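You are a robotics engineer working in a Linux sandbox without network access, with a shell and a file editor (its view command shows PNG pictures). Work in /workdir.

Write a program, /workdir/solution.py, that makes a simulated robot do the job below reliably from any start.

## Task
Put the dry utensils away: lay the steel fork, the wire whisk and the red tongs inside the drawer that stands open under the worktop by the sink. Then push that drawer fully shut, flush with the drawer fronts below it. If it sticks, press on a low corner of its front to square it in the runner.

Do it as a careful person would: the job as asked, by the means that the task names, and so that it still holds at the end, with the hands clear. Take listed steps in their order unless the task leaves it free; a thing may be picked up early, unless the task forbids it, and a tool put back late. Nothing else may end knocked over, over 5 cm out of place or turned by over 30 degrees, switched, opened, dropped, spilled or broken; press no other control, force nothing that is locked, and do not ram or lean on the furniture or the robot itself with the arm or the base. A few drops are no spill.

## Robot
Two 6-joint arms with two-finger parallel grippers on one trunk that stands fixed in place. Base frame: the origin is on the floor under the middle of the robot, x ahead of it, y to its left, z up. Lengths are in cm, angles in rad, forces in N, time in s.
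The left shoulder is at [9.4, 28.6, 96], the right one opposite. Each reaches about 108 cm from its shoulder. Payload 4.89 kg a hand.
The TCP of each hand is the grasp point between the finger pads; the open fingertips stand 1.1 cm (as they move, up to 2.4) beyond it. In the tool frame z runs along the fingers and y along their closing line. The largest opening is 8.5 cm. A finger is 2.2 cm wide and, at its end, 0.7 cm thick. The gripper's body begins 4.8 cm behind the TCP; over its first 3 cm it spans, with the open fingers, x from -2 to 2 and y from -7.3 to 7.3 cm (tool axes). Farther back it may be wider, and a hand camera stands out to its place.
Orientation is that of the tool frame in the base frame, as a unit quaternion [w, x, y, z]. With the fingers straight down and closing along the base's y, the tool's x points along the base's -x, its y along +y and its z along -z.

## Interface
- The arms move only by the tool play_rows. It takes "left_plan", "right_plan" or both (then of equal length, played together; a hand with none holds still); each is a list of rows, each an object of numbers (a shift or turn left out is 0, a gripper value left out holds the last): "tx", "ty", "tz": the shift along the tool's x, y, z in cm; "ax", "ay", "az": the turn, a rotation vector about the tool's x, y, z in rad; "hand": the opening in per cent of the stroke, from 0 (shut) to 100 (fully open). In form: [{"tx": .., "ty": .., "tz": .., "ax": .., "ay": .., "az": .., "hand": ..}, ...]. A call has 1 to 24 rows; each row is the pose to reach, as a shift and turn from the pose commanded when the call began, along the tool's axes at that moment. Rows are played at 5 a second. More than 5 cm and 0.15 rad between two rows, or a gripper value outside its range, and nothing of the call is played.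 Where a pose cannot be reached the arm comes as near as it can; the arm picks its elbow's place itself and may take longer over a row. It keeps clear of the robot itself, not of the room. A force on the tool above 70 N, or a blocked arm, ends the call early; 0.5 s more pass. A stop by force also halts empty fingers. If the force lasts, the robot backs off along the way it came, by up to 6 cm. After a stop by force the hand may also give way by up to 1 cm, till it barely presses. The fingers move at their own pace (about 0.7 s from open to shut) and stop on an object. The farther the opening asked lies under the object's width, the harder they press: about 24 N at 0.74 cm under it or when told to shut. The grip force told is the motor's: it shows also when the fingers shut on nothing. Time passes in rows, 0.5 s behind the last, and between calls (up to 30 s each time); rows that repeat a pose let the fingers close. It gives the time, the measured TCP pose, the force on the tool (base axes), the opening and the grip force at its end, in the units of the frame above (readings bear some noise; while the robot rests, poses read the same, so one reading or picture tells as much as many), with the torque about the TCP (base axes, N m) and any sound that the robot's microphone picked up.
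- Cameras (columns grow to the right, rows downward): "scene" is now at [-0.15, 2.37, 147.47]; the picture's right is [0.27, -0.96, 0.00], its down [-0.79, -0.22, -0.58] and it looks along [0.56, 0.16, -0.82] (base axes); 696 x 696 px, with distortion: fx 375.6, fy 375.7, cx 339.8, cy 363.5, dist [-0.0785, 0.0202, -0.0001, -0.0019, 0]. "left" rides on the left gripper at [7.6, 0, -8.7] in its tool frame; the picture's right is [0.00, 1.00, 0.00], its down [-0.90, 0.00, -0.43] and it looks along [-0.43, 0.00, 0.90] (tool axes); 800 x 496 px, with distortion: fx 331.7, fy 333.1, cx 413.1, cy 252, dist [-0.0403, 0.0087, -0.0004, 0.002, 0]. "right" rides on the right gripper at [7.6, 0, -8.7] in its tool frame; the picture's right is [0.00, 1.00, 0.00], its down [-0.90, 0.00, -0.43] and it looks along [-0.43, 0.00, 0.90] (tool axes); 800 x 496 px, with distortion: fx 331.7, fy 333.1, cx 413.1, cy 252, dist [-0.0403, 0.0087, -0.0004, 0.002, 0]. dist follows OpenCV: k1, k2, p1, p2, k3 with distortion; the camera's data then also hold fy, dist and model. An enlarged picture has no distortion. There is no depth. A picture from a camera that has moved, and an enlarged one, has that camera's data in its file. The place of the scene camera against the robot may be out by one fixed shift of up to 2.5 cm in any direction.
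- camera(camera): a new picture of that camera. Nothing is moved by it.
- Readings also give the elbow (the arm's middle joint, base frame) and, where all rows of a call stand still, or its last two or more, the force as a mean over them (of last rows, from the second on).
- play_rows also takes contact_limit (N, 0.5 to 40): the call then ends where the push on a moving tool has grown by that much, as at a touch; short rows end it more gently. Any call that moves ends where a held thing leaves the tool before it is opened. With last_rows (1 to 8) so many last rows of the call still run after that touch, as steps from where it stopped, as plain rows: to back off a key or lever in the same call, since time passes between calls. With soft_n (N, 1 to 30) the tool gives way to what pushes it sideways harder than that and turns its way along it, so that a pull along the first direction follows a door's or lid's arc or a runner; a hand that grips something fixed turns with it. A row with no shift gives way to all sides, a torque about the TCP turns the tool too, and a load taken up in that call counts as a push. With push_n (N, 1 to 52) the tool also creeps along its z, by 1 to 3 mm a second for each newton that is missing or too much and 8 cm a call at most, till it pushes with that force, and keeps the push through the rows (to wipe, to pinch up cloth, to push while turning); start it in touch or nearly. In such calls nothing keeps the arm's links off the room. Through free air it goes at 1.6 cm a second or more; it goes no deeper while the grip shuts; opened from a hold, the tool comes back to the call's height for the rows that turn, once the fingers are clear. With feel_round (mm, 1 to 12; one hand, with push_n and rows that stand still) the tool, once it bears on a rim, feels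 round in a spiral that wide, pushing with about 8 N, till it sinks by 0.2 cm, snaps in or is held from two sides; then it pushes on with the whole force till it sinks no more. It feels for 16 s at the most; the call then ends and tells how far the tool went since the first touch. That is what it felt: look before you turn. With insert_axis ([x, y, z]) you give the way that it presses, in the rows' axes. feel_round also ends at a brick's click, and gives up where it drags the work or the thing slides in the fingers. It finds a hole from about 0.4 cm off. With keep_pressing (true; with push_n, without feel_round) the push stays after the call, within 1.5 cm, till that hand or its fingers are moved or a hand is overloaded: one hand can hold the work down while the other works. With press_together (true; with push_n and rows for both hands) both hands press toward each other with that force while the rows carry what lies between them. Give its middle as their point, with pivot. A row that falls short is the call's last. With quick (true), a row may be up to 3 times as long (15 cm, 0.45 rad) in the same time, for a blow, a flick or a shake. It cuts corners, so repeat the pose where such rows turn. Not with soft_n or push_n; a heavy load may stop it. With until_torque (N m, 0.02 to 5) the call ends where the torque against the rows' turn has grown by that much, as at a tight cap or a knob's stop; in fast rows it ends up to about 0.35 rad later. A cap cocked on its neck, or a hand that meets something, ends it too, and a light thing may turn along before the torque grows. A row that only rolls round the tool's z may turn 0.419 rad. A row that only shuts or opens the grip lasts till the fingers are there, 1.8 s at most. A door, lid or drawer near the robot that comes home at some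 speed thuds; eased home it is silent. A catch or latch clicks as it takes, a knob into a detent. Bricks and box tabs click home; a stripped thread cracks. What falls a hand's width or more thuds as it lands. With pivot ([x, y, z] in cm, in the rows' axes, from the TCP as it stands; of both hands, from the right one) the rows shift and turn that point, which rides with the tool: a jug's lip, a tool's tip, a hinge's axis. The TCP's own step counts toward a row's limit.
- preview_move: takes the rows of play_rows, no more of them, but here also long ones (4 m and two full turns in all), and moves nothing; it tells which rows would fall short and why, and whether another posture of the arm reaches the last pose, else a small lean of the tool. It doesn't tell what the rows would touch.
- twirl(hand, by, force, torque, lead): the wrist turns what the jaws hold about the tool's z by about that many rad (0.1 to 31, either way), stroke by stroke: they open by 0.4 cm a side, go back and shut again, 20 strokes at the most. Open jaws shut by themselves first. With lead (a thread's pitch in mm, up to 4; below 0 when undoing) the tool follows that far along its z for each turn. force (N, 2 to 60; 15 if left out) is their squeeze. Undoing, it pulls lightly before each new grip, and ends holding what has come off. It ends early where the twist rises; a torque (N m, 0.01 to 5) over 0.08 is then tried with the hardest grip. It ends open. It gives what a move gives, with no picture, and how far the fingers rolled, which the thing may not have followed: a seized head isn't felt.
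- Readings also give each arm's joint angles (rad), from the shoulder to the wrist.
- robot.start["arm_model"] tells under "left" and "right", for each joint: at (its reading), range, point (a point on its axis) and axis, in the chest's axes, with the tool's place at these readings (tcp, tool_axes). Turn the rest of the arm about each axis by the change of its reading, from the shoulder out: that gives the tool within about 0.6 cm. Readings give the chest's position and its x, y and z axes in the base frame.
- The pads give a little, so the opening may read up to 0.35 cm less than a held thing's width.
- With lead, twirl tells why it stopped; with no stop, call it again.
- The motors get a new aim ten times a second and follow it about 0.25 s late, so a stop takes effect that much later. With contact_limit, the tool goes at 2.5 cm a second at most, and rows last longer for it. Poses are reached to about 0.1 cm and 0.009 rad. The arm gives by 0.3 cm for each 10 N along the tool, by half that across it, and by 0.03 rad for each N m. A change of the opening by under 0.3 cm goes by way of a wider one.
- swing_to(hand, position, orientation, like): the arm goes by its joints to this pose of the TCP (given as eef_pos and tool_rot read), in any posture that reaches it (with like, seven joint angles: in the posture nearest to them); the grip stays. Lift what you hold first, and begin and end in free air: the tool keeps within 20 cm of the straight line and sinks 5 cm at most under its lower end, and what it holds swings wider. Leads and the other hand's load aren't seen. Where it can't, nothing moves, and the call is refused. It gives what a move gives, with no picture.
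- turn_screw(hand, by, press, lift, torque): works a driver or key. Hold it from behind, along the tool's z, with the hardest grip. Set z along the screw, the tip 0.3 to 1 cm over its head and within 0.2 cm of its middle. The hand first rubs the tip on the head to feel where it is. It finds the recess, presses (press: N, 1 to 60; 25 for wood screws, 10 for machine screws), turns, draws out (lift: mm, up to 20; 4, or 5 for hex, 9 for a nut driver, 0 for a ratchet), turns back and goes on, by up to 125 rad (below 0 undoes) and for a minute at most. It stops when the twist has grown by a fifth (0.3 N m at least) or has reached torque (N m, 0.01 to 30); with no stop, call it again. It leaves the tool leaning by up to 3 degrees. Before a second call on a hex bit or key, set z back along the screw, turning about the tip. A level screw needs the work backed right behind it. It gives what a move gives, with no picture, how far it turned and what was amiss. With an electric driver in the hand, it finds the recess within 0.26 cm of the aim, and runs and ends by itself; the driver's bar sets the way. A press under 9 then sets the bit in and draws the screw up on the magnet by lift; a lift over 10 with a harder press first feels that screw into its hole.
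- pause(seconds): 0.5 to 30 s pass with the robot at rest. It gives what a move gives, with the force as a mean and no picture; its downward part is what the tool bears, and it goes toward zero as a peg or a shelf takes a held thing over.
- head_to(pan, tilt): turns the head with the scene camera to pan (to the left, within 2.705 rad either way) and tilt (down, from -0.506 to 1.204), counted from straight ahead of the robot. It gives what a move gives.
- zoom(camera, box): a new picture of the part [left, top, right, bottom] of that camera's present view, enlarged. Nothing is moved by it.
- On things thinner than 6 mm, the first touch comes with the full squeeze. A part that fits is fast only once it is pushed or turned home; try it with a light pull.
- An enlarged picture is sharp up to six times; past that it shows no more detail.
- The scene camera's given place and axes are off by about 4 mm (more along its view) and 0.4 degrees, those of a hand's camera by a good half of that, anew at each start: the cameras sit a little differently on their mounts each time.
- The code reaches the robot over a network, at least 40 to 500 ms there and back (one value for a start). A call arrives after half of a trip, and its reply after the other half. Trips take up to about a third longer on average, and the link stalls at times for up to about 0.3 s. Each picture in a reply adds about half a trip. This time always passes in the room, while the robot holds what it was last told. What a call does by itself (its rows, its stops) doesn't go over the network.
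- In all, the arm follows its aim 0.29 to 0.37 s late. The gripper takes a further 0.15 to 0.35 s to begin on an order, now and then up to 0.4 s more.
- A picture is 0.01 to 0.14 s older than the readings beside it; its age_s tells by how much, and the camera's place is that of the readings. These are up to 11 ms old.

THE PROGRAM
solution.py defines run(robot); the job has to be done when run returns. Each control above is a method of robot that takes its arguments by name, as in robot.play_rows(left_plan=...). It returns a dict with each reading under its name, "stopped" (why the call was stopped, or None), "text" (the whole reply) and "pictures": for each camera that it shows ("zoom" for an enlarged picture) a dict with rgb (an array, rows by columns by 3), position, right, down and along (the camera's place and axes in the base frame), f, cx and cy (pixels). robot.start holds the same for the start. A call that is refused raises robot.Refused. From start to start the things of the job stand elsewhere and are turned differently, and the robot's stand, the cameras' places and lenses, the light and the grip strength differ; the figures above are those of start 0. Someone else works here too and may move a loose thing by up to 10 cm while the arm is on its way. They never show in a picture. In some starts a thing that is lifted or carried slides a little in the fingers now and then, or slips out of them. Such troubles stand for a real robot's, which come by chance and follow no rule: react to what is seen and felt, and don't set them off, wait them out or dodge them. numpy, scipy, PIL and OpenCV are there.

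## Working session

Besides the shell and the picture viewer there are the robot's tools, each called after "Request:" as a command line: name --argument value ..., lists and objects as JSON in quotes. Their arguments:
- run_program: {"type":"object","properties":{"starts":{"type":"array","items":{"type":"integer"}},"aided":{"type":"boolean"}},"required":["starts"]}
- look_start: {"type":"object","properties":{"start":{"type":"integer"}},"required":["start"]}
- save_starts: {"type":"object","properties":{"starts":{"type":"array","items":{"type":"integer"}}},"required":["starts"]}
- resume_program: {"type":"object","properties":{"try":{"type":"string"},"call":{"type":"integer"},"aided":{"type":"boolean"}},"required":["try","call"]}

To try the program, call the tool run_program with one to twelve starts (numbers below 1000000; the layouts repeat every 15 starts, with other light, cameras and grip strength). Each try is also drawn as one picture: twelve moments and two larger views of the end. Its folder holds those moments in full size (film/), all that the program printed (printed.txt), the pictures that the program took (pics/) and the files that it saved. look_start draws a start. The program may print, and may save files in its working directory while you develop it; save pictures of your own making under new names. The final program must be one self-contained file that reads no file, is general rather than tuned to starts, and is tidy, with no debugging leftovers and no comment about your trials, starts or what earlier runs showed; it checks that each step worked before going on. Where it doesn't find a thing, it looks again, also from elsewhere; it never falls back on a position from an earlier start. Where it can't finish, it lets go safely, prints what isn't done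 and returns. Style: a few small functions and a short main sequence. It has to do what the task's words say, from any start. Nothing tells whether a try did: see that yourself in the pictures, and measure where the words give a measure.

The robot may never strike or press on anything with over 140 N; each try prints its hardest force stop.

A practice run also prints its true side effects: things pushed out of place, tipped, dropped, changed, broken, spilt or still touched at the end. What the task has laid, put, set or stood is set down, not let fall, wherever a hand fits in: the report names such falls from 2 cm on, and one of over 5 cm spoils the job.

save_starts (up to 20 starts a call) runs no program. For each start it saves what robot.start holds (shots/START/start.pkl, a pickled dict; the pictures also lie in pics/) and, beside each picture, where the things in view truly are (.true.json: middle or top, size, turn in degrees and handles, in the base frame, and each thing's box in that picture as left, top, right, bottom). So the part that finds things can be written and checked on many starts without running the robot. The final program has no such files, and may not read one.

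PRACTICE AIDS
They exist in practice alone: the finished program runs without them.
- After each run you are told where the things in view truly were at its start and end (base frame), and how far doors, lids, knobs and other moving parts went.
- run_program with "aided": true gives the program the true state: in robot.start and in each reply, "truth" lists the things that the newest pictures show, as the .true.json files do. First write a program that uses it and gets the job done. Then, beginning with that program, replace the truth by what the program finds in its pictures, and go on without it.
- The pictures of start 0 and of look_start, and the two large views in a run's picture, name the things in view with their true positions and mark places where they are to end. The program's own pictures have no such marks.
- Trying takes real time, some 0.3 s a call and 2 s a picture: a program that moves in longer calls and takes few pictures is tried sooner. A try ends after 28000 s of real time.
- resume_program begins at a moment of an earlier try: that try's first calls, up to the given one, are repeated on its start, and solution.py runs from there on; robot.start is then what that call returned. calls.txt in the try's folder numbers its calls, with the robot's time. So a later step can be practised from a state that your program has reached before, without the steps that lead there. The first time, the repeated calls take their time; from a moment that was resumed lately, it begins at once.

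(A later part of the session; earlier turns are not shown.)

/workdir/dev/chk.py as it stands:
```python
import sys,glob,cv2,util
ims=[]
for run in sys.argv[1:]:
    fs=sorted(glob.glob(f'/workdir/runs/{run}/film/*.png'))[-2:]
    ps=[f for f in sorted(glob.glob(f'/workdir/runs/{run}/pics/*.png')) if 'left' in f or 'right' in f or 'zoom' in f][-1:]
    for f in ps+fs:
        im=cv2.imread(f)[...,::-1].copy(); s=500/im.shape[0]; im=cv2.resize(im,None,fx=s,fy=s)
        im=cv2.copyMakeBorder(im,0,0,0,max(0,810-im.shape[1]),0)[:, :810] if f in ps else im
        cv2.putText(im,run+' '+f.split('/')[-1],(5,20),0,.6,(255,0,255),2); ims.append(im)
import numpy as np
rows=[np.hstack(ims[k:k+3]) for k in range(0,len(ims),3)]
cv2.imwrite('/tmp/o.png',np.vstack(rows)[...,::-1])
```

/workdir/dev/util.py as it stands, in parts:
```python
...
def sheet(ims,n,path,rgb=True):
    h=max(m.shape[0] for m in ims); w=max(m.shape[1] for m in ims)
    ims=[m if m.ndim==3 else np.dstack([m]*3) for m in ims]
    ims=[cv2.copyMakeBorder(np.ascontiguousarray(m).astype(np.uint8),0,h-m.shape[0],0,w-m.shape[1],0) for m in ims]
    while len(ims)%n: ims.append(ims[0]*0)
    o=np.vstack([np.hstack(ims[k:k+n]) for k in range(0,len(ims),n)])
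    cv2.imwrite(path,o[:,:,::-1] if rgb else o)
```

Request:
run_program --starts '[4005,4006,4007,4008,4009,4010,4011,4012,4013,4014,4015,4016]'

```text
start 4005: the program ran to its end; ended at 318 s after 162 calls; force stops 0; side effects: none; picture: runs/039_start4005/film.png
truly, at the start (base frame, cm): fork middle [55.6, 54.2, 92.1], turned 126.0 degrees; top sink drawer inside top [59.2, 18.4, 76.8], turned -45.0 degrees; whisk middle [64.2, 22.7, 93.7], turned 173.0 degrees; tongs middle [41.7, 39.7, 92.5], turned -33.0 degrees; top sink drawer middle [54.5, 13.7, 78.7], slid to 30.0 (shut 0.0, open 47.5); dish rack middle [89.8, 37.5, 97.3], turned -45.0 degrees; sponge middle [58.0, 69.3, 92.6]
truly, at the end (base frame, cm): fork middle [61.5, 41.8, 77.8], turned 89.0 degrees; whisk middle [75.1, 22.5, 79.4], turned -61.0 degrees; tongs middle [78.2, 27.4, 78.2], turned 120.0 degrees; top sink drawer middle [75.7, 35.0, 78.7], slid to -0.0 (shut 0.0, open 47.5); second sink drawer middle [75.7, 35.0, 64.1], slid to -0.0 (shut 0.0, open 47.5)
truly, parts that move: top sink drawer slides from 0 (shut) to 475 (open) mm: 300 at the start, 0 to 300 on the way, -0 at the end; second sink drawer slides from 0 (shut) to 475 (open) mm: 0 at the start, 0 to 0 on the way, -0 at the end; third sink drawer slides from 0 (shut) to 475 (open) mm: 0 at the start, 0 to 0 on the way, 0 at the end
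Looking again, because the fork could not be seen at the same place again.
Looking again, because the left hand was held up: stopped in row 4 (left hand): the held thing left the tool; the commanded pose is now the measured one.
Looking again, because the left hand was held up: stopped in row 8 (left hand): the held thing left the tool; the commanded pose is now the measured one.
Looking again, because a finger met something beside the fork.
The drawer is shut.

start 4006: the program ran to its end; ended at 225 s after 112 calls; force stops 0; side effects: none; picture: runs/039_start4006/film.png
truly, at the start (base frame, cm): fork middle [72.1, 32.1, 92.1], turned 130.0 degrees; top sink drawer inside top [80.4, -2.8, 76.8], turned -45.0 degrees; whisk middle [88.6, 0.8, 93.7], turned 138.0 degrees; tongs middle [59.0, 25.9, 92.5], turned 123.0 degrees; top sink drawer middle [75.7, -7.5, 78.7], slid to 30.0 (shut 0.0, open 47.5)
truly, at the end (base frame, cm): fork middle [82.5, 19.2, 77.8], turned 91.0 degrees; whisk middle [95.4, 1.5, 79.3], turned -58.0 degrees; tongs middle [99.9, 4.2, 78.2], turned 121.0 degrees; top sink drawer middle [96.9, 13.8, 78.7], slid to -0.0 (shut 0.0, open 47.5); second sink drawer middle [96.9, 13.8, 64.1], slid to -0.0 (shut 0.0, open 47.5)
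truly, parts that move: top sink drawer slides from 0 (shut) to 475 (open) mm: 300 at the start, 0 to 300 on the way, -0 at the end; second sink drawer slides from 0 (shut) to 475 (open) mm: 0 at the start, 0 to 0 on the way, -0 at the end; third sink drawer slides from 0 (shut) to 475 (open) mm: 0 at the start, 0 to 0 on the way, 0 at the end
Looking again, because the fork could not be seen at the same place again.
The drawer is shut.

start 4007: the program ran to its end; ended at 206 s after 96 calls; force stops 0; side effects: none; picture: runs/039_start4007/film.png
truly, at the start (base frame, cm): fork middle [77.4, 28.1, 92.1], turned -42.0 degrees; top sink drawer inside top [80.4, -2.8, 76.8], turned -45.0 degrees; whisk middle [94.5, -8.9, 93.7], turned -67.0 degrees; tongs middle [67.0, 28.6, 92.5], turned 129.0 degrees; top sink drawer middle [75.7, -7.5, 78.7], slid to 30.0 (shut 0.0, open 47.5); sponge middle [79.2, 48.1, 92.6]; dish brush middle [95.4, 46.0, 93.0], turned 25.0 degrees
truly, at the end (base frame, cm): fork middle [82.3, 19.0, 77.8], turned -75.0 degrees; whisk middle [96.9, 1.2, 79.2], turned -62.0 degrees; tongs middle [99.8, 3.6, 78.2], turned 120.0 degrees; top sink drawer middle [96.9, 13.8, 78.7], slid to -0.0 (shut 0.0, open 47.5); second sink drawer middle [96.9, 13.8, 64.1], slid to -0.0 (shut 0.0, open 47.5)
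truly, parts that move: top sink drawer slides from 0 (shut) to 475 (open) mm: 300 at the start, -0 to 300 on the way, -0 at the end; second sink drawer slides from 0 (shut) to 475 (open) mm: 0 at the start, 0 to 0 on the way, -0 at the end; third sink drawer slides from 0 (shut) to 475 (open) mm: 0 at the start, 0 to 0 on the way, 0 at the end
The drawer is shut.

start 4008: the program ran to its end; ended at 190 s after 95 calls; force stops 0; side effects: none; picture: runs/039_start4008/film.png
truly, at the start (base frame, cm): fork middle [86.5, -4.9, 92.1], turned 70.0 degrees; top sink drawer inside top [64.9, -28.9, 76.8], turned -90.0 degrees; whisk middle [72.7, -41.7, 93.7], turned -71.0 degrees; tongs middle [76.2, -1.0, 92.5], turned 90.0 degrees; top sink drawer middle [58.3, -28.9, 78.7], slid to 30.0 (shut 0.0, open 47.5)
truly, at the end (base frame, cm): fork middle [81.3, -14.7, 77.8], turned 46.0 degrees; tongs middle [84.2, -36.1, 78.2], turned 75.0 degrees; top sink drawer middle [88.3, -28.9, 78.7], slid to -0.0 (shut 0.0, open 47.5); second sink drawer middle [88.3, -28.9, 64.1], slid to -0.0 (shut 0.0, open 47.5)
truly, parts that move: top sink drawer slides from 0 (shut) to 475 (open) mm: 300 at the start, -0 to 300 on the way, -0 at the end; second sink drawer slides from 0 (shut) to 475 (open) mm: 0 at the start, 0 to 0 on the way, -0 at the end; third sink drawer slides from 0 (shut) to 475 (open) mm: 0 at the start, 0 to 0 on the way, 0 at the end
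The drawer is shut.

start 4009: the program ran to its end; ended at 216 s after 93 calls; force stops 0; side effects: none; picture: runs/039_start4009/film.png
truly, at the start (base frame, cm): fork middle [60.2, 53.7, 92.1], turned -53.0 degrees; top sink drawer inside top [59.2, 18.4, 76.8], turned -45.0 degrees; whisk middle [69.2, 17.3, 93.7], turned 119.0 degrees; tongs middle [47.6, 37.8, 92.5], turned 104.0 degrees; top sink drawer middle [54.5, 13.7, 78.7], slid to 30.0 (shut 0.0, open 47.5); sponge middle [58.0, 69.3, 92.6]
truly, at the end (base frame, cm): fork middle [61.6, 40.0, 77.8], turned -75.0 degrees; whisk middle [75.2, 22.2, 79.4], turned -61.0 degrees; tongs middle [77.6, 26.4, 78.2], turned 120.0 degrees; top sink drawer middle [75.7, 34.9, 78.7], slid to -0.0 (shut 0.0, open 47.5); second sink drawer middle [75.7, 34.9, 64.1], slid to -0.0 (shut 0.0, open 47.5)
truly, parts that move: top sink drawer slides from 0 (shut) to 475 (open) mm: 300 at the start, 0 to 300 on the way, -0 at the end; second sink drawer slides from 0 (shut) to 475 (open) mm: 0 at the start, 0 to 0 on the way, -0 at the end; third sink drawer slides from 0 (shut) to 475 (open) mm: 0 at the start, 0 to 0 on the way, 0 at the end
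The drawer is shut.

start 4010: the program ran to its end; ended at 203 s after 97 calls; force stops 0; side effects: none; picture: runs/039_start4010/film.png
truly, at the start (base frame, cm): fork middle [81.9, 1.3, 92.1], turned 85.0 degrees; top sink drawer inside top [59.9, -23.9, 76.8], turned -90.0 degrees; whisk middle [63.6, -30.4, 93.7], turned -101.0 degrees; tongs middle [69.0, 10.9, 92.7], turned 82.0 degrees; top sink drawer middle [53.2, -23.9, 78.7], slid to 30.0 (shut 0.0, open 47.5)
truly, at the end (base frame, cm): fork middle [76.4, -10.2, 77.8], turned 45.0 degrees; whisk middle [74.0, -32.2, 79.4], turned -105.0 degrees; tongs middle [78.3, -31.0, 78.2], turned 75.0 degrees; top sink drawer middle [83.2, -23.9, 78.7], slid to -0.0 (shut 0.0, open 47.5); second sink drawer middle [83.2, -23.9, 64.1], slid to -0.0 (shut 0.0, open 47.5)
truly, parts that move: top sink drawer slides from 0 (shut) to 475 (open) mm: 300 at the start, -0 to 300 on the way, -0 at the end; second sink drawer slides from 0 (shut) to 475 (open) mm: 0 at the start, 0 to 0 on the way, -0 at the end; third sink drawer slides from 0 (shut) to 475 (open) mm: 0 at the start, 0 to 0 on the way, 0 at the end
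The drawer is shut.

start 4011: the program ran to its end; ended at 195 s after 95 calls; force stops 0; side effects: none; picture: runs/039_start4011/film.png
truly, at the start (base frame, cm): fork middle [88.8, 2.2, 92.1], turned 98.0 degrees; top sink drawer inside top [69.9, -23.9, 76.8], turned -90.0 degrees; whisk middle [73.5, -31.6, 93.7], turned -75.0 degrees; tongs middle [74.8, 11.7, 92.7], turned -114.0 degrees; top sink drawer middle [63.3, -23.9, 78.7], slid to 30.0 (shut 0.0, open 47.5)
truly, at the end (base frame, cm): fork middle [86.6, -11.8, 77.8], turned 60.0 degrees; whisk middle [83.6, -32.2, 79.4], turned -106.0 degrees; tongs middle [88.6, -32.1, 78.2], turned 75.0 degrees; top sink drawer middle [93.3, -23.9, 78.7], slid to -0.0 (shut 0.0, open 47.5); second sink drawer middle [93.3, -23.9, 64.1], slid to -0.0 (shut 0.0, open 47.5)
truly, parts that move: top sink drawer slides from 0 (shut) to 475 (open) mm: 300 at the start, -0 to 300 on the way, -0 at the end; second sink drawer slides from 0 (shut) to 475 (open) mm: 0 at the start, 0 to 0 on the way, -0 at the end; third sink drawer slides from 0 (shut) to 475 (open) mm: 0 at the start, 0 to 0 on the way, 0 at the end
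The drawer is shut.

start 4012: the program ran to its end; ended at 225 s after 97 calls; force stops 0; side effects: none; picture: runs/039_start4012/film.png
truly, at the start (base frame, cm): fork middle [67.2, -6.4, 92.1], turned 8.0 degrees; top sink drawer inside top [49.9, -23.9, 76.8], turned -90.0 degrees; whisk middle [55.5, -32.1, 93.7], turned -102.0 degrees; tongs middle [58.5, 12.2, 92.7], turned -93.0 degrees; top sink drawer middle [43.3, -23.9, 78.7], slid to 30.0 (shut 0.0, open 47.5)
truly, at the end (base frame, cm): fork middle [66.6, -9.7, 77.8], turned 45.0 degrees; whisk middle [63.4, -31.6, 79.4], turned -106.0 degrees; tongs middle [67.5, -34.3, 78.2], turned 75.0 degrees; top sink drawer middle [73.3, -23.9, 78.7], slid to -0.0 (shut 0.0, open 47.5)
truly, parts that move: top sink drawer slides from 0 (shut) to 475 (open) mm: 300 at the start, -0 to 300 on the way, -0 at the end; second sink drawer slides from 0 (shut) to 475 (open) mm: 0 at the start, 0 to 0 on the way, -0 at the end; right sink cupboard door turns from 0 (shut) to 94 (open) degrees: 0 at the start, 0 to 0 on the way, 0 at the end; third sink drawer slides from 0 (shut) to 475 (open) mm: 0 at the start, 0 to 0 on the way, 0 at the end
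The drawer is shut.

start 4013: the program ran to its end; ended at 199 s after 101 calls; force stops 0; side effects: none; picture: runs/039_start4013/film.png
truly, at the start (base frame, cm): fork middle [82.0, 3.0, 92.1], turned -90.0 degrees; top sink drawer inside top [59.9, -23.9, 76.8], turned -90.0 degrees; whisk middle [73.1, -35.4, 93.7], turned -94.0 degrees; tongs middle [73.7, 4.4, 92.5], turned 94.0 degrees; top sink drawer middle [53.3, -23.9, 78.7], slid to 30.0 (shut 0.0, open 47.5)
truly, at the end (base frame, cm): fork middle [76.5, -10.0, 77.8], turned -134.0 degrees; whisk middle [74.6, -31.7, 79.2], turned -108.0 degrees; tongs middle [79.0, -30.8, 78.2], turned 75.0 degrees; top sink drawer middle [83.3, -23.9, 78.7], slid to -0.0 (shut 0.0, open 47.5); second sink drawer middle [83.3, -23.9, 64.1], slid to -0.0 (shut 0.0, open 47.5)
truly, parts that move: top sink drawer slides from 0 (shut) to 475 (open) mm: 300 at the start, -0 to 300 on the way, -0 at the end; second sink drawer slides from 0 (shut) to 475 (open) mm: 0 at the start, 0 to 0 on the way, -0 at the end
The drawer is shut.

start 4014: the program ran to its end; ended at 187 s after 92 calls; force stops 0; side effects: none; picture: runs/039_start4014/film.png
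truly, at the start (base frame, cm): fork middle [71.1, 35.1, 92.1], turned 128.0 degrees; top sink drawer inside top [80.4, -2.8, 76.8], turned -45.0 degrees; whisk middle [87.1, -5.8, 93.7], turned -55.0 degrees; tongs middle [65.8, 23.9, 92.5], turned 159.0 degrees; top sink drawer middle [75.7, -7.5, 78.7], slid to 30.0 (shut 0.0, open 47.5); sponge middle [79.2, 48.1, 92.6]
truly, at the end (base frame, cm): fork middle [82.4, 18.5, 77.8], turned 90.0 degrees; whisk middle [96.1, 0.3, 79.4], turned -61.0 degrees; tongs middle [99.9, 3.7, 78.2], turned 120.0 degrees; top sink drawer middle [96.9, 13.8, 78.7], slid to -0.0 (shut 0.0, open 47.5); second sink drawer middle [96.9, 13.8, 64.1], slid to -0.0 (shut 0.0, open 47.5)
truly, parts that move: top sink drawer slides from 0 (shut) to 475 (open) mm: 300 at the start, -0 to 300 on the way, -0 at the end; second sink drawer slides from 0 (shut) to 475 (open) mm: 0 at the start, 0 to 0 on the way, -0 at the end; third sink drawer slides from 0 (shut) to 475 (open) mm: 0 at the start, 0 to 0 on the way, 0 at the end
The drawer is shut.

start 4015: the program ran to its end; ended at 235 s after 104 calls; force stops 0; side effects: none; picture: runs/039_start4015/film.png
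truly, at the start (base frame, cm): fork middle [76.4, 29.8, 92.1], turned 135.0 degrees; top sink drawer inside top [80.4, -2.8, 76.8], turned -45.0 degrees; whisk middle [84.4, -3.5, 93.7], turned 139.0 degrees; tongs middle [75.9, 23.0, 92.5], turned -44.0 degrees; top sink drawer middle [75.7, -7.5, 78.7], slid to 30.0 (shut 0.0, open 47.5); sponge middle [79.2, 48.1, 92.6]
truly, at the end (base frame, cm): fork middle [82.8, 18.5, 77.8], turned 90.0 degrees; whisk middle [96.7, 0.5, 79.4], turned -60.0 degrees; tongs middle [102.3, 6.8, 78.2], turned -45.0 degrees; top sink drawer middle [97.0, 13.7, 78.7], slid to -0.0 (shut 0.0, open 47.5); second sink drawer middle [97.0, 13.7, 64.1], slid to -0.0 (shut 0.0, open 47.5)
truly, parts that move: top sink drawer slides from 0 (shut) to 475 (open) mm: 300 at the start, -0 to 300 on the way, -0 at the end; second sink drawer slides from 0 (shut) to 475 (open) mm: 0 at the start, 0 to 0 on the way, -0 at the end; third sink drawer slides from 0 (shut) to 475 (open) mm: 0 at the start, 0 to 0 on the way, 0 at the end
The drawer is shut.

start 4016: the program ran to its end; ended at 209 s after 92 calls; force stops 0; side effects: none; picture: runs/039_start4016/film.png
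truly, at the start (base frame, cm): fork middle [51.9, 48.1, 92.1], turned -56.0 degrees; top sink drawer inside top [59.2, 11.3, 76.8], turned -45.0 degrees; whisk middle [68.9, 12.7, 93.7], turned -66.0 degrees; tongs middle [46.4, 31.6, 92.3], turned -13.0 degrees; top sink drawer middle [54.5, 6.6, 78.7], slid to 30.0 (shut 0.0, open 47.5); sponge middle [58.0, 62.2, 92.6]; dish brush middle [74.2, 60.1, 93.0], turned 25.0 degrees; washing-up liquid middle [69.3, 76.4, 102.2], turned -45.0 degrees; dish rack middle [89.8, 30.4, 97.3], turned -45.0 degrees
truly, at the end (base frame, cm): fork middle [61.3, 33.4, 77.8], turned -75.0 degrees; whisk middle [74.8, 15.4, 79.4], turned -61.0 degrees; tongs middle [77.7, 19.2, 78.2], turned 120.0 degrees; top sink drawer middle [75.7, 27.9, 78.7], slid to -0.0 (shut 0.0, open 47.5); second sink drawer middle [75.7, 27.9, 64.1], slid to -0.0 (shut 0.0, open 47.5)
truly, parts that move: top sink drawer slides from 0 (shut) to 475 (open) mm: 300 at the start, 0 to 300 on the way, -0 at the end; second sink drawer slides from 0 (shut) to 475 (open) mm: 0 at the start, 0 to 0 on the way, -0 at the end; third sink drawer slides from 0 (shut) to 475 (open) mm: 0 at the start, 0 to 0 on the way, 0 at the end
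The drawer is shut.
```

```bash
cd /workdir; export OMP_NUM_THREADS=1; python dev/chk.py 039_start4008; cp /tmp/o.png /tmp/o1.png; python - <<'E'
import sys,glob,cv2; sys.path.insert(0,'dev'); import util
fs=[f for f in sorted(glob.glob('runs/039_start4005/pics/*.png')) if 14<int(f.split('/')[-1][:3])<130]
ims=[]
for f in fs[:24]:
    im=cv2.imread(f)[...,::-1].copy(); s=min(440/im.shape[1],275/im.shape[0]); im=cv2.resize(im,None,fx=s,fy=s,interpolation=cv2.INTER_AREA)
    cv2.putText(im,f.split('/')[-1],(5,20),0,.6,(255,0,255),2); ims.append(im)
util.sheet(ims,4,'/tmp/o.png')
E
```

```text
(no output)
```

View /tmp/o1.png

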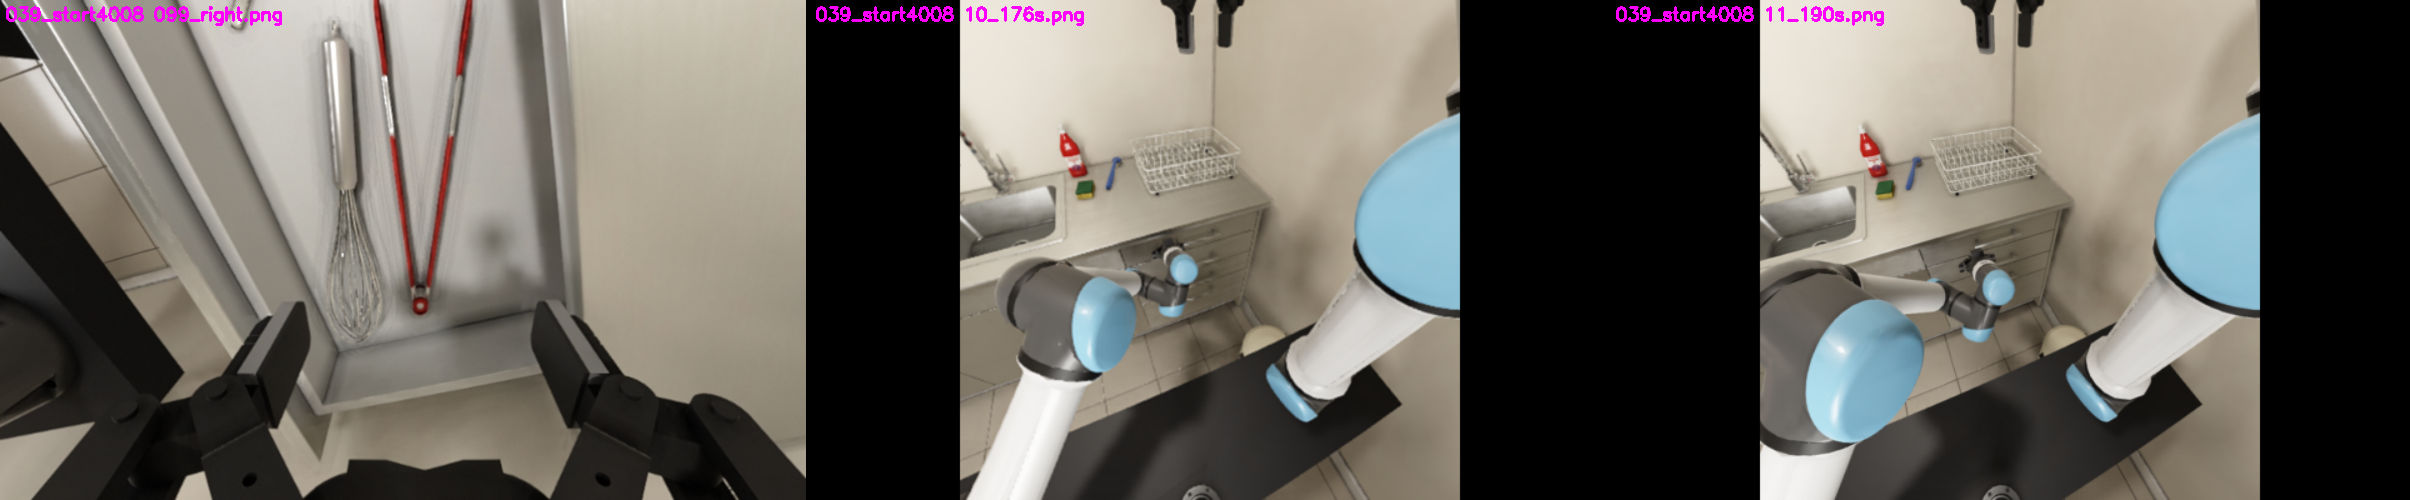

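View /tmp/o.png

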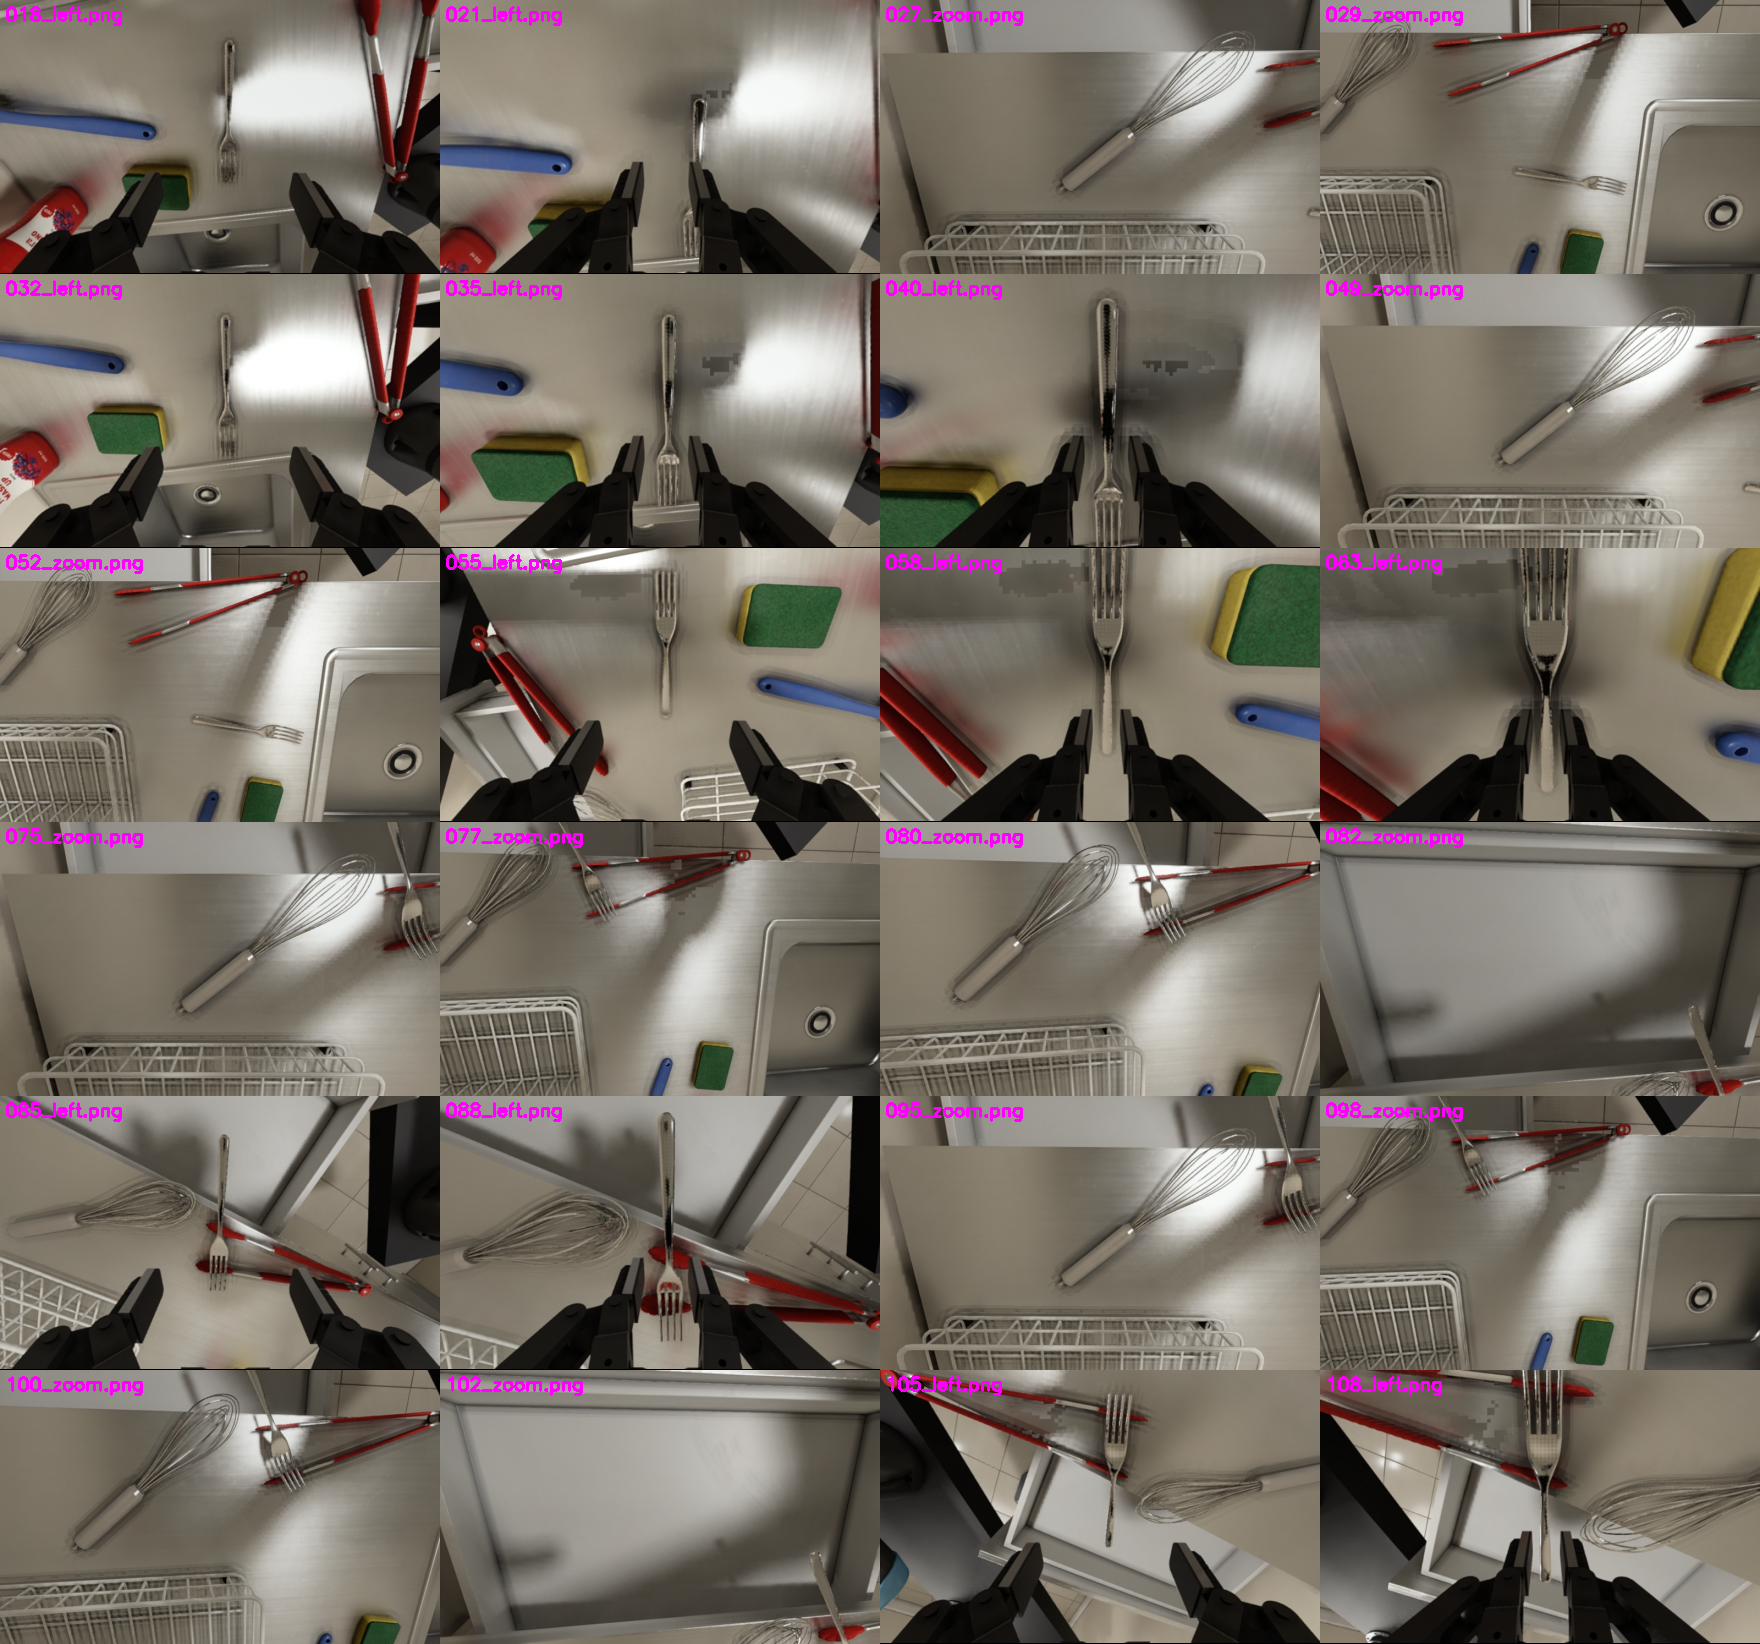

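Request:
run_program --starts '[4017,4018,4019,4020,4021,4022,4023,4025,4028,4030,4033,4034]'

```text
start 4017: the program ran to its end; ended at 222 s after 94 calls; force stops 0; side effects: none; picture: runs/040_start4017/film.png
truly, at the start (base frame, cm): fork middle [76.5, 2.4, 92.1], turned 56.0 degrees; top sink drawer inside top [54.9, -28.9, 76.8], turned -90.0 degrees; whisk middle [65.2, -33.8, 93.7], turned -72.0 degrees; tongs middle [60.8, 5.8, 92.5], turned -92.0 degrees; top sink drawer middle [48.3, -28.9, 78.7], slid to 30.0 (shut 0.0, open 47.5)
truly, at the end (base frame, cm): fork middle [72.5, -14.8, 77.8], turned 45.0 degrees; whisk middle [69.3, -37.1, 79.4], turned -106.0 degrees; tongs middle [74.9, -37.6, 78.2], turned 75.0 degrees; top sink drawer middle [78.3, -28.9, 78.7], slid to -0.0 (shut 0.0, open 47.5); second sink drawer middle [78.3, -28.9, 64.1], slid to -0.0 (shut 0.0, open 47.5)
truly, parts that move: top sink drawer slides from 0 (shut) to 475 (open) mm: 300 at the start, 0 to 300 on the way, -0 at the end; second sink drawer slides from 0 (shut) to 475 (open) mm: 0 at the start, 0 to 0 on the way, -0 at the end; third sink drawer slides from 0 (shut) to 475 (open) mm: 0 at the start, 0 to 0 on the way, 0 at the end
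The drawer is shut.

start 4018: the program ran to its end; ended at 195 s after 97 calls; force stops 0; side effects: none; picture: runs/040_start4018/film.png
truly, at the start (base frame, cm): fork middle [85.0, 3.1, 92.1], turned 98.0 degrees; top sink drawer inside top [59.9, -23.9, 76.8], turned -90.0 degrees; whisk middle [72.2, -33.1, 93.7], turned 88.0 degrees; tongs middle [71.4, -0.5, 92.5], turned 101.0 degrees; top sink drawer middle [53.3, -23.9, 78.7], slid to 30.0 (shut 0.0, open 47.5)
truly, at the end (base frame, cm): fork middle [76.5, -10.4, 77.8], turned 45.0 degrees; top sink drawer middle [83.3, -23.9, 78.7], slid to -0.0 (shut 0.0, open 47.5); second sink drawer middle [83.3, -23.9, 64.1], slid to -0.0 (shut 0.0, open 47.5)
truly, parts that move: top sink drawer slides from 0 (shut) to 475 (open) mm: 300 at the start, -0 to 300 on the way, -0 at the end; second sink drawer slides from 0 (shut) to 475 (open) mm: 0 at the start, 0 to 0 on the way, -0 at the end
The drawer is shut.

start 4019: the program ran to its end; ended at 238 s after 106 calls; force stops 0; side effects: none; picture: runs/040_start4019/film.png
truly, at the start (base frame, cm): fork middle [82.8, 22.1, 92.1], turned -52.0 degrees; top sink drawer inside top [87.5, -9.9, 76.8], turned -45.0 degrees; whisk middle [100.5, -10.7, 93.7], turned -48.0 degrees; tongs middle [73.8, 10.5, 92.5], turned -49.0 degrees; top sink drawer middle [82.8, -14.6, 78.7], slid to 30.0 (shut 0.0, open 47.5)
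truly, at the end (base frame, cm): fork middle [89.4, 11.5, 77.8], turned -75.0 degrees; whisk middle [102.4, -6.5, 79.4], turned -62.0 degrees; tongs middle [106.7, -3.6, 78.2], turned 119.0 degrees; top sink drawer middle [104.0, 6.6, 78.7], slid to -0.0 (shut 0.0, open 47.5); second sink drawer middle [104.0, 6.6, 64.1], slid to -0.0 (shut 0.0, open 47.5)
truly, parts that move: top sink drawer slides from 0 (shut) to 475 (open) mm: 300 at the start, -0 to 300 on the way, -0 at the end; second sink drawer slides from 0 (shut) to 475 (open) mm: 0 at the start, 0 to 0 on the way, -0 at the end; third sink drawer slides from 0 (shut) to 475 (open) mm: 0 at the start, 0 to 0 on the way, 0 at the end
Looking again, because the whisk could not be seen at the same place again.
The drawer is shut.

start 4020: the program ran to its end; ended at 217 s after 106 calls; force stops 0; side effects: none; picture: runs/040_start4020/film.png
truly, at the start (base frame, cm): fork middle [55.6, 54.2, 92.1], turned 126.0 degrees; top sink drawer inside top [59.2, 18.4, 76.8], turned -45.0 degrees; whisk middle [64.2, 22.6, 93.7], turned 173.0 degrees; tongs middle [41.7, 39.7, 92.5], turned -33.0 degrees; top sink drawer middle [54.5, 13.7, 78.7], slid to 30.0 (shut 0.0, open 47.5); sponge middle [58.0, 69.3, 92.6]; dish brush middle [74.2, 67.2, 93.0], turned 25.0 degrees; dish rack middle [89.8, 37.5, 97.3], turned -45.0 degrees
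truly, at the end (base frame, cm): fork middle [61.2, 40.4, 77.8], turned 90.0 degrees; whisk middle [74.4, 23.4, 79.4], turned -60.0 degrees; tongs middle [80.3, 27.4, 78.2], turned -46.0 degrees; top sink drawer middle [75.7, 34.9, 78.7], slid to -0.0 (shut 0.0, open 47.5); second sink drawer middle [75.7, 34.9, 64.1], slid to -0.0 (shut 0.0, open 47.5)
truly, parts that move: top sink drawer slides from 0 (shut) to 475 (open) mm: 300 at the start, -0 to 300 on the way, -0 at the end; second sink drawer slides from 0 (shut) to 475 (open) mm: 0 at the start, 0 to 0 on the way, -0 at the end; third sink drawer slides from 0 (shut) to 475 (open) mm: 0 at the start, 0 to 0 on the way, 0 at the end
Looking again, because the fork could not be seen at the same place again.
The drawer is shut.

start 4021: the program ran to its end; ended at 294 s after 125 calls; force stops 0; side effects: none; picture: runs/040_start4021/film.png
truly, at the start (base frame, cm): fork middle [72.1, 32.1, 92.1], turned 130.0 degrees; top sink drawer inside top [80.4, -2.8, 76.8], turned -45.0 degrees; whisk middle [88.6, 0.8, 93.7], turned 138.0 degrees; tongs middle [59.0, 25.9, 92.5], turned 123.0 degrees; top sink drawer middle [75.7, -7.5, 78.7], slid to 30.0 (shut 0.0, open 47.5)
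truly, at the end (base frame, cm): fork middle [82.5, 19.2, 77.8], turned 90.0 degrees; whisk middle [95.7, 2.4, 79.4], turned -60.0 degrees; tongs middle [98.5, 5.4, 78.2], turned 120.0 degrees; top sink drawer middle [97.0, 13.7, 78.7], slid to -0.0 (shut 0.0, open 47.5); second sink drawer middle [97.0, 13.7, 64.1], slid to -0.0 (shut 0.0, open 47.5)
truly, parts that move: top sink drawer slides from 0 (shut) to 475 (open) mm: 300 at the start, 0 to 300 on the way, -0 at the end; second sink drawer slides from 0 (shut) to 475 (open) mm: 0 at the start, 0 to 0 on the way, -0 at the end; third sink drawer slides from 0 (shut) to 475 (open) mm: 0 at the start, 0 to 0 on the way, 0 at the end
Looking again, because the whisk could not be seen at the same place again.
The drawer is shut.

start 4022: the program ran to its end; ended at 195 s after 96 calls; force stops 0; side effects: none; picture: runs/040_start4022/film.png
truly, at the start (base frame, cm): fork middle [77.4, 28.1, 92.1], turned -42.0 degrees; top sink drawer inside top [80.4, -2.8, 76.8], turned -45.0 degrees; whisk middle [94.5, -9.0, 93.7], turned -67.0 degrees; tongs middle [67.0, 28.6, 92.5], turned 129.0 degrees; top sink drawer middle [75.7, -7.5, 78.7], slid to 30.0 (shut 0.0, open 47.5); tap lever middle [71.1, 82.5, 98.2], turned to 0.0 degrees (shut 0.0, open 40.0); sponge middle [79.2, 48.1, 92.6]
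truly, at the end (base frame, cm): fork middle [82.1, 19.3, 77.8], turned -74.0 degrees; whisk middle [95.9, 2.2, 79.2], turned -62.0 degrees; tongs middle [99.7, 3.8, 78.2], turned 121.0 degrees; top sink drawer middle [97.0, 13.7, 78.7], slid to -0.0 (shut 0.0, open 47.5); second sink drawer middle [97.0, 13.7, 64.1], slid to -0.0 (shut 0.0, open 47.5)
truly, parts that move: top sink drawer slides from 0 (shut) to 475 (open) mm: 300 at the start, -0 to 300 on the way, -0 at the end; tap lever turns from 0 (shut) to 40 (open) degrees: 0 at the start, 0 to 0 on the way, 0 at the end; second sink drawer slides from 0 (shut) to 475 (open) mm: 0 at the start, 0 to 0 on the way, -0 at the end; third sink drawer slides from 0 (shut) to 475 (open) mm: 0 at the start, 0 to 0 on the way, 0 at the end
The drawer is shut.

start 4023: the program ran to its end; ended at 189 s after 91 calls; force stops 0; side effects: none; picture: runs/040_start4023/film.png
truly, at the start (base frame, cm): fork middle [86.5, -4.9, 92.1], turned 70.0 degrees; top sink drawer inside top [64.9, -28.9, 76.8], turned -90.0 degrees; whisk middle [72.7, -41.7, 93.7], turned -71.0 degrees; tongs middle [76.2, -1.0, 92.5], turned 90.0 degrees; top sink drawer middle [58.3, -28.9, 78.7], slid to 30.0 (shut 0.0, open 47.5)
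truly, at the end (base frame, cm): fork middle [82.1, -14.9, 77.8], turned 45.0 degrees; whisk middle [79.1, -37.0, 79.4], turned -107.0 degrees; tongs middle [83.5, -36.1, 78.2], turned 75.0 degrees; top sink drawer middle [88.3, -28.9, 78.7], slid to -0.0 (shut 0.0, open 47.5); second sink drawer middle [88.3, -28.9, 64.1], slid to -0.0 (shut 0.0, open 47.5)
truly, parts that move: top sink drawer slides from 0 (shut) to 475 (open) mm: 300 at the start, 0 to 300 on the way, -0 at the end; second sink drawer slides from 0 (shut) to 475 (open) mm: 0 at the start, 0 to 0 on the way, -0 at the end; third sink drawer slides from 0 (shut) to 475 (open) mm: 0 at the start, 0 to 0 on the way, 0 at the end
The drawer is shut.

start 4025: the program ran to its end; ended at 203 s after 99 calls; force stops 0; side effects: none; picture: runs/040_start4025/film.png
truly, at the start (base frame, cm): fork middle [81.9, 1.3, 92.1], turned 85.0 degrees; top sink drawer inside top [59.9, -23.9, 76.8], turned -90.0 degrees; whisk middle [63.6, -30.4, 93.7], turned -101.0 degrees; tongs middle [69.0, 10.9, 92.7], turned 82.0 degrees; top sink drawer middle [53.3, -23.9, 78.7], slid to 30.0 (shut 0.0, open 47.5)
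truly, at the end (base frame, cm): fork middle [76.9, -10.3, 77.8], turned 60.0 degrees; whisk middle [73.4, -34.1, 79.4], turned -105.0 degrees; tongs middle [78.4, -33.3, 78.2], turned 75.0 degrees; top sink drawer middle [83.3, -23.9, 78.7], slid to -0.0 (shut 0.0, open 47.5); second sink drawer middle [83.3, -23.9, 64.1], slid to -0.0 (shut 0.0, open 47.5)
truly, parts that move: top sink drawer slides from 0 (shut) to 475 (open) mm: 300 at the start, -0 to 300 on the way, -0 at the end; second sink drawer slides from 0 (shut) to 475 (open) mm: 0 at the start, 0 to 0 on the way, -0 at the end; third sink drawer slides from 0 (shut) to 475 (open) mm: 0 at the start, 0 to 0 on the way, 0 at the end
The drawer is shut.

start 4028: the program ran to its end; ended at 275 s after 144 calls; force stops 0; side effects: none; picture: runs/040_start4028/film.png
truly, at the start (base frame, cm): fork middle [82.0, 3.0, 92.1], turned -90.0 degrees; top sink drawer inside top [59.9, -23.9, 76.8], turned -90.0 degrees; whisk middle [73.1, -35.4, 93.7], turned -94.0 degrees; tongs middle [73.7, 4.4, 92.5], turned 94.0 degrees; top sink drawer middle [53.3, -23.9, 78.7], slid to 30.0 (shut 0.0, open 47.5)
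truly, at the end (base frame, cm): fork middle [76.5, -12.0, 77.8], turned -120.0 degrees; whisk middle [74.1, -32.9, 78.9], turned -109.0 degrees; tongs middle [79.0, -31.5, 78.2], turned 75.0 degrees; top sink drawer middle [83.3, -23.9, 78.7], slid to -0.0 (shut 0.0, open 47.5); second sink drawer middle [83.3, -23.9, 64.1], slid to -0.0 (shut 0.0, open 47.5)
truly, parts that move: top sink drawer slides from 0 (shut) to 475 (open) mm: 300 at the start, -0 to 300 on the way, -0 at the end; second sink drawer slides from 0 (shut) to 475 (open) mm: 0 at the start, 0 to 0 on the way, -0 at the end; third sink drawer slides from 0 (shut) to 475 (open) mm: 0 at the start, 0 to 0 on the way, 0 at the end
Looking again, because the fork slipped out.
Looking again, because the whisk slipped out.
The drawer is shut.

start 4030: the program ran to its end; ended at 210 s after 96 calls; force stops 0; side effects: none; picture: runs/040_start4030/film.png
truly, at the start (base frame, cm): fork middle [76.4, 29.8, 92.1], turned 135.0 degrees; top sink drawer inside top [80.4, -2.8, 76.8], turned -45.0 degrees; whisk middle [84.4, -3.5, 93.7], turned 139.0 degrees; tongs middle [75.9, 23.0, 92.5], turned -44.0 degrees; top sink drawer middle [75.7, -7.5, 78.7], slid to 30.0 (shut 0.0, open 47.5)
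truly, at the end (base frame, cm): fork middle [82.9, 18.7, 77.8], turned 90.0 degrees; whisk middle [96.7, 0.9, 79.4], turned -61.0 degrees; tongs middle [102.7, 6.4, 78.2], turned -44.0 degrees; top sink drawer middle [97.0, 13.7, 78.7], slid to -0.0 (shut 0.0, open 47.5); second sink drawer middle [97.0, 13.7, 64.1], slid to -0.0 (shut 0.0, open 47.5)
truly, parts that move: top sink drawer slides from 0 (shut) to 475 (open) mm: 300 at the start, 0 to 300 on the way, -0 at the end; second sink drawer slides from 0 (shut) to 475 (open) mm: 0 at the start, 0 to 0 on the way, -0 at the end; third sink drawer slides from 0 (shut) to 475 (open) mm: 0 at the start, 0 to 0 on the way, 0 at the end
The drawer is shut.

start 4033: the program ran to its end; ended at 200 s after 98 calls; force stops 0; side effects: none; picture: runs/040_start4033/film.png
truly, at the start (base frame, cm): fork middle [85.0, 3.1, 92.1], turned 98.0 degrees; top sink drawer inside top [59.9, -23.9, 76.8], turned -90.0 degrees; whisk middle [72.2, -33.1, 93.7], turned 88.0 degrees; tongs middle [71.4, -0.5, 92.5], turned 101.0 degrees; top sink drawer middle [53.2, -23.9, 78.7], slid to 30.0 (shut 0.0, open 47.5)
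truly, at the end (base frame, cm): fork middle [76.5, -9.5, 77.8], turned 45.0 degrees; top sink drawer middle [83.2, -23.9, 78.7], slid to -0.0 (shut 0.0, open 47.5); second sink drawer middle [83.2, -23.9, 64.1], slid to -0.0 (shut 0.0, open 47.5)
truly, parts that move: top sink drawer slides from 0 (shut) to 475 (open) mm: 300 at the start, -0 to 300 on the way, -0 at the end; second sink drawer slides from 0 (shut) to 475 (open) mm: 0 at the start, 0 to 0 on the way, -0 at the end
The drawer is shut.

start 4034: the program ran to its end; ended at 275 s after 126 calls; force stops 0; side effects: none; picture: runs/040_start4034/film.png
truly, at the start (base frame, cm): fork middle [82.8, 22.1, 92.1], turned -52.0 degrees; top sink drawer inside top [87.5, -9.9, 76.8], turned -45.0 degrees; whisk middle [100.5, -10.7, 93.7], turned -48.0 degrees; tongs middle [73.8, 10.5, 92.5], turned -49.0 degrees; top sink drawer middle [82.8, -14.6, 78.7], slid to 30.0 (shut 0.0, open 47.5)
truly, at the end (base frame, cm): fork middle [89.4, 12.2, 77.8], turned -75.0 degrees; whisk middle [103.1, -5.0, 79.2], turned -63.0 degrees; tongs middle [107.8, -2.6, 78.2], turned 120.0 degrees; top sink drawer middle [104.0, 6.6, 78.7], slid to -0.0 (shut 0.0, open 47.5); second sink drawer middle [104.0, 6.6, 64.1], slid to -0.0 (shut 0.0, open 47.5)
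truly, parts that move: top sink drawer slides from 0 (shut) to 475 (open) mm: 300 at the start, 0 to 300 on the way, -0 at the end; second sink drawer slides from 0 (shut) to 475 (open) mm: 0 at the start, 0 to 0 on the way, -0 at the end; third sink drawer slides from 0 (shut) to 475 (open) mm: 0 at the start, 0 to 0 on the way, 0 at the end
The drawer is shut.
```

```bash
cd /workdir; export OMP_NUM_THREADS=1; python dev/chk.py 040_start4018 040_start4033 040_start4028; cmp solution.py runs/040_start4034/solution.py && cmp solution.py runs/039_start4005/solution.py && echo "final file = tested file"; grep -n -E "^(import|from) " solution.py; grep -c -i -E "truth|debug|open\(|pickle" solution.py; grep -H -v "^The drawer is shut" runs/039_*/printed.txt runs/040_*/printed.txt | cut -c1-170
```

```text
final file = tested file
2:import contextlib
3:import itertools
4:from dataclasses import dataclass
6:import cv2
7:import numpy as np
8:from numpy.lib.stride_tricks import sliding_window_view
9:from scipy.ndimage import maximum_filter
10:from scipy.spatial.transform import Rotation
0
runs/039_start4005/printed.txt:Looking again, because the fork could not be seen at the same place again.
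runs/039_start4005/printed.txt:Looking again, because the left hand was held up: stopped in row 4 (left hand): the held thing left the tool; the commanded pose is now the
runs/039_start4005/printed.txt:Looking again, because the left hand was held up: stopped in row 8 (left hand): the held thing left the tool; the commanded pose is now the
runs/039_start4005/printed.txt:Looking again, because a finger met something beside the fork.
runs/039_start4006/printed.txt:Looking again, because the fork could not be seen at the same place again.
runs/040_start4019/printed.txt:Looking again, because the whisk could not be seen at the same place again.
runs/040_start4020/printed.txt:Looking again, because the fork could not be seen at the same place again.
runs/040_start4021/printed.txt:Looking again, because the whisk could not be seen at the same place again.
runs/040_start4028/printed.txt:Looking again, because the fork slipped out.
runs/040_start4028/printed.txt:Looking again, because the whisk slipped out.
```

View /tmp/o.png

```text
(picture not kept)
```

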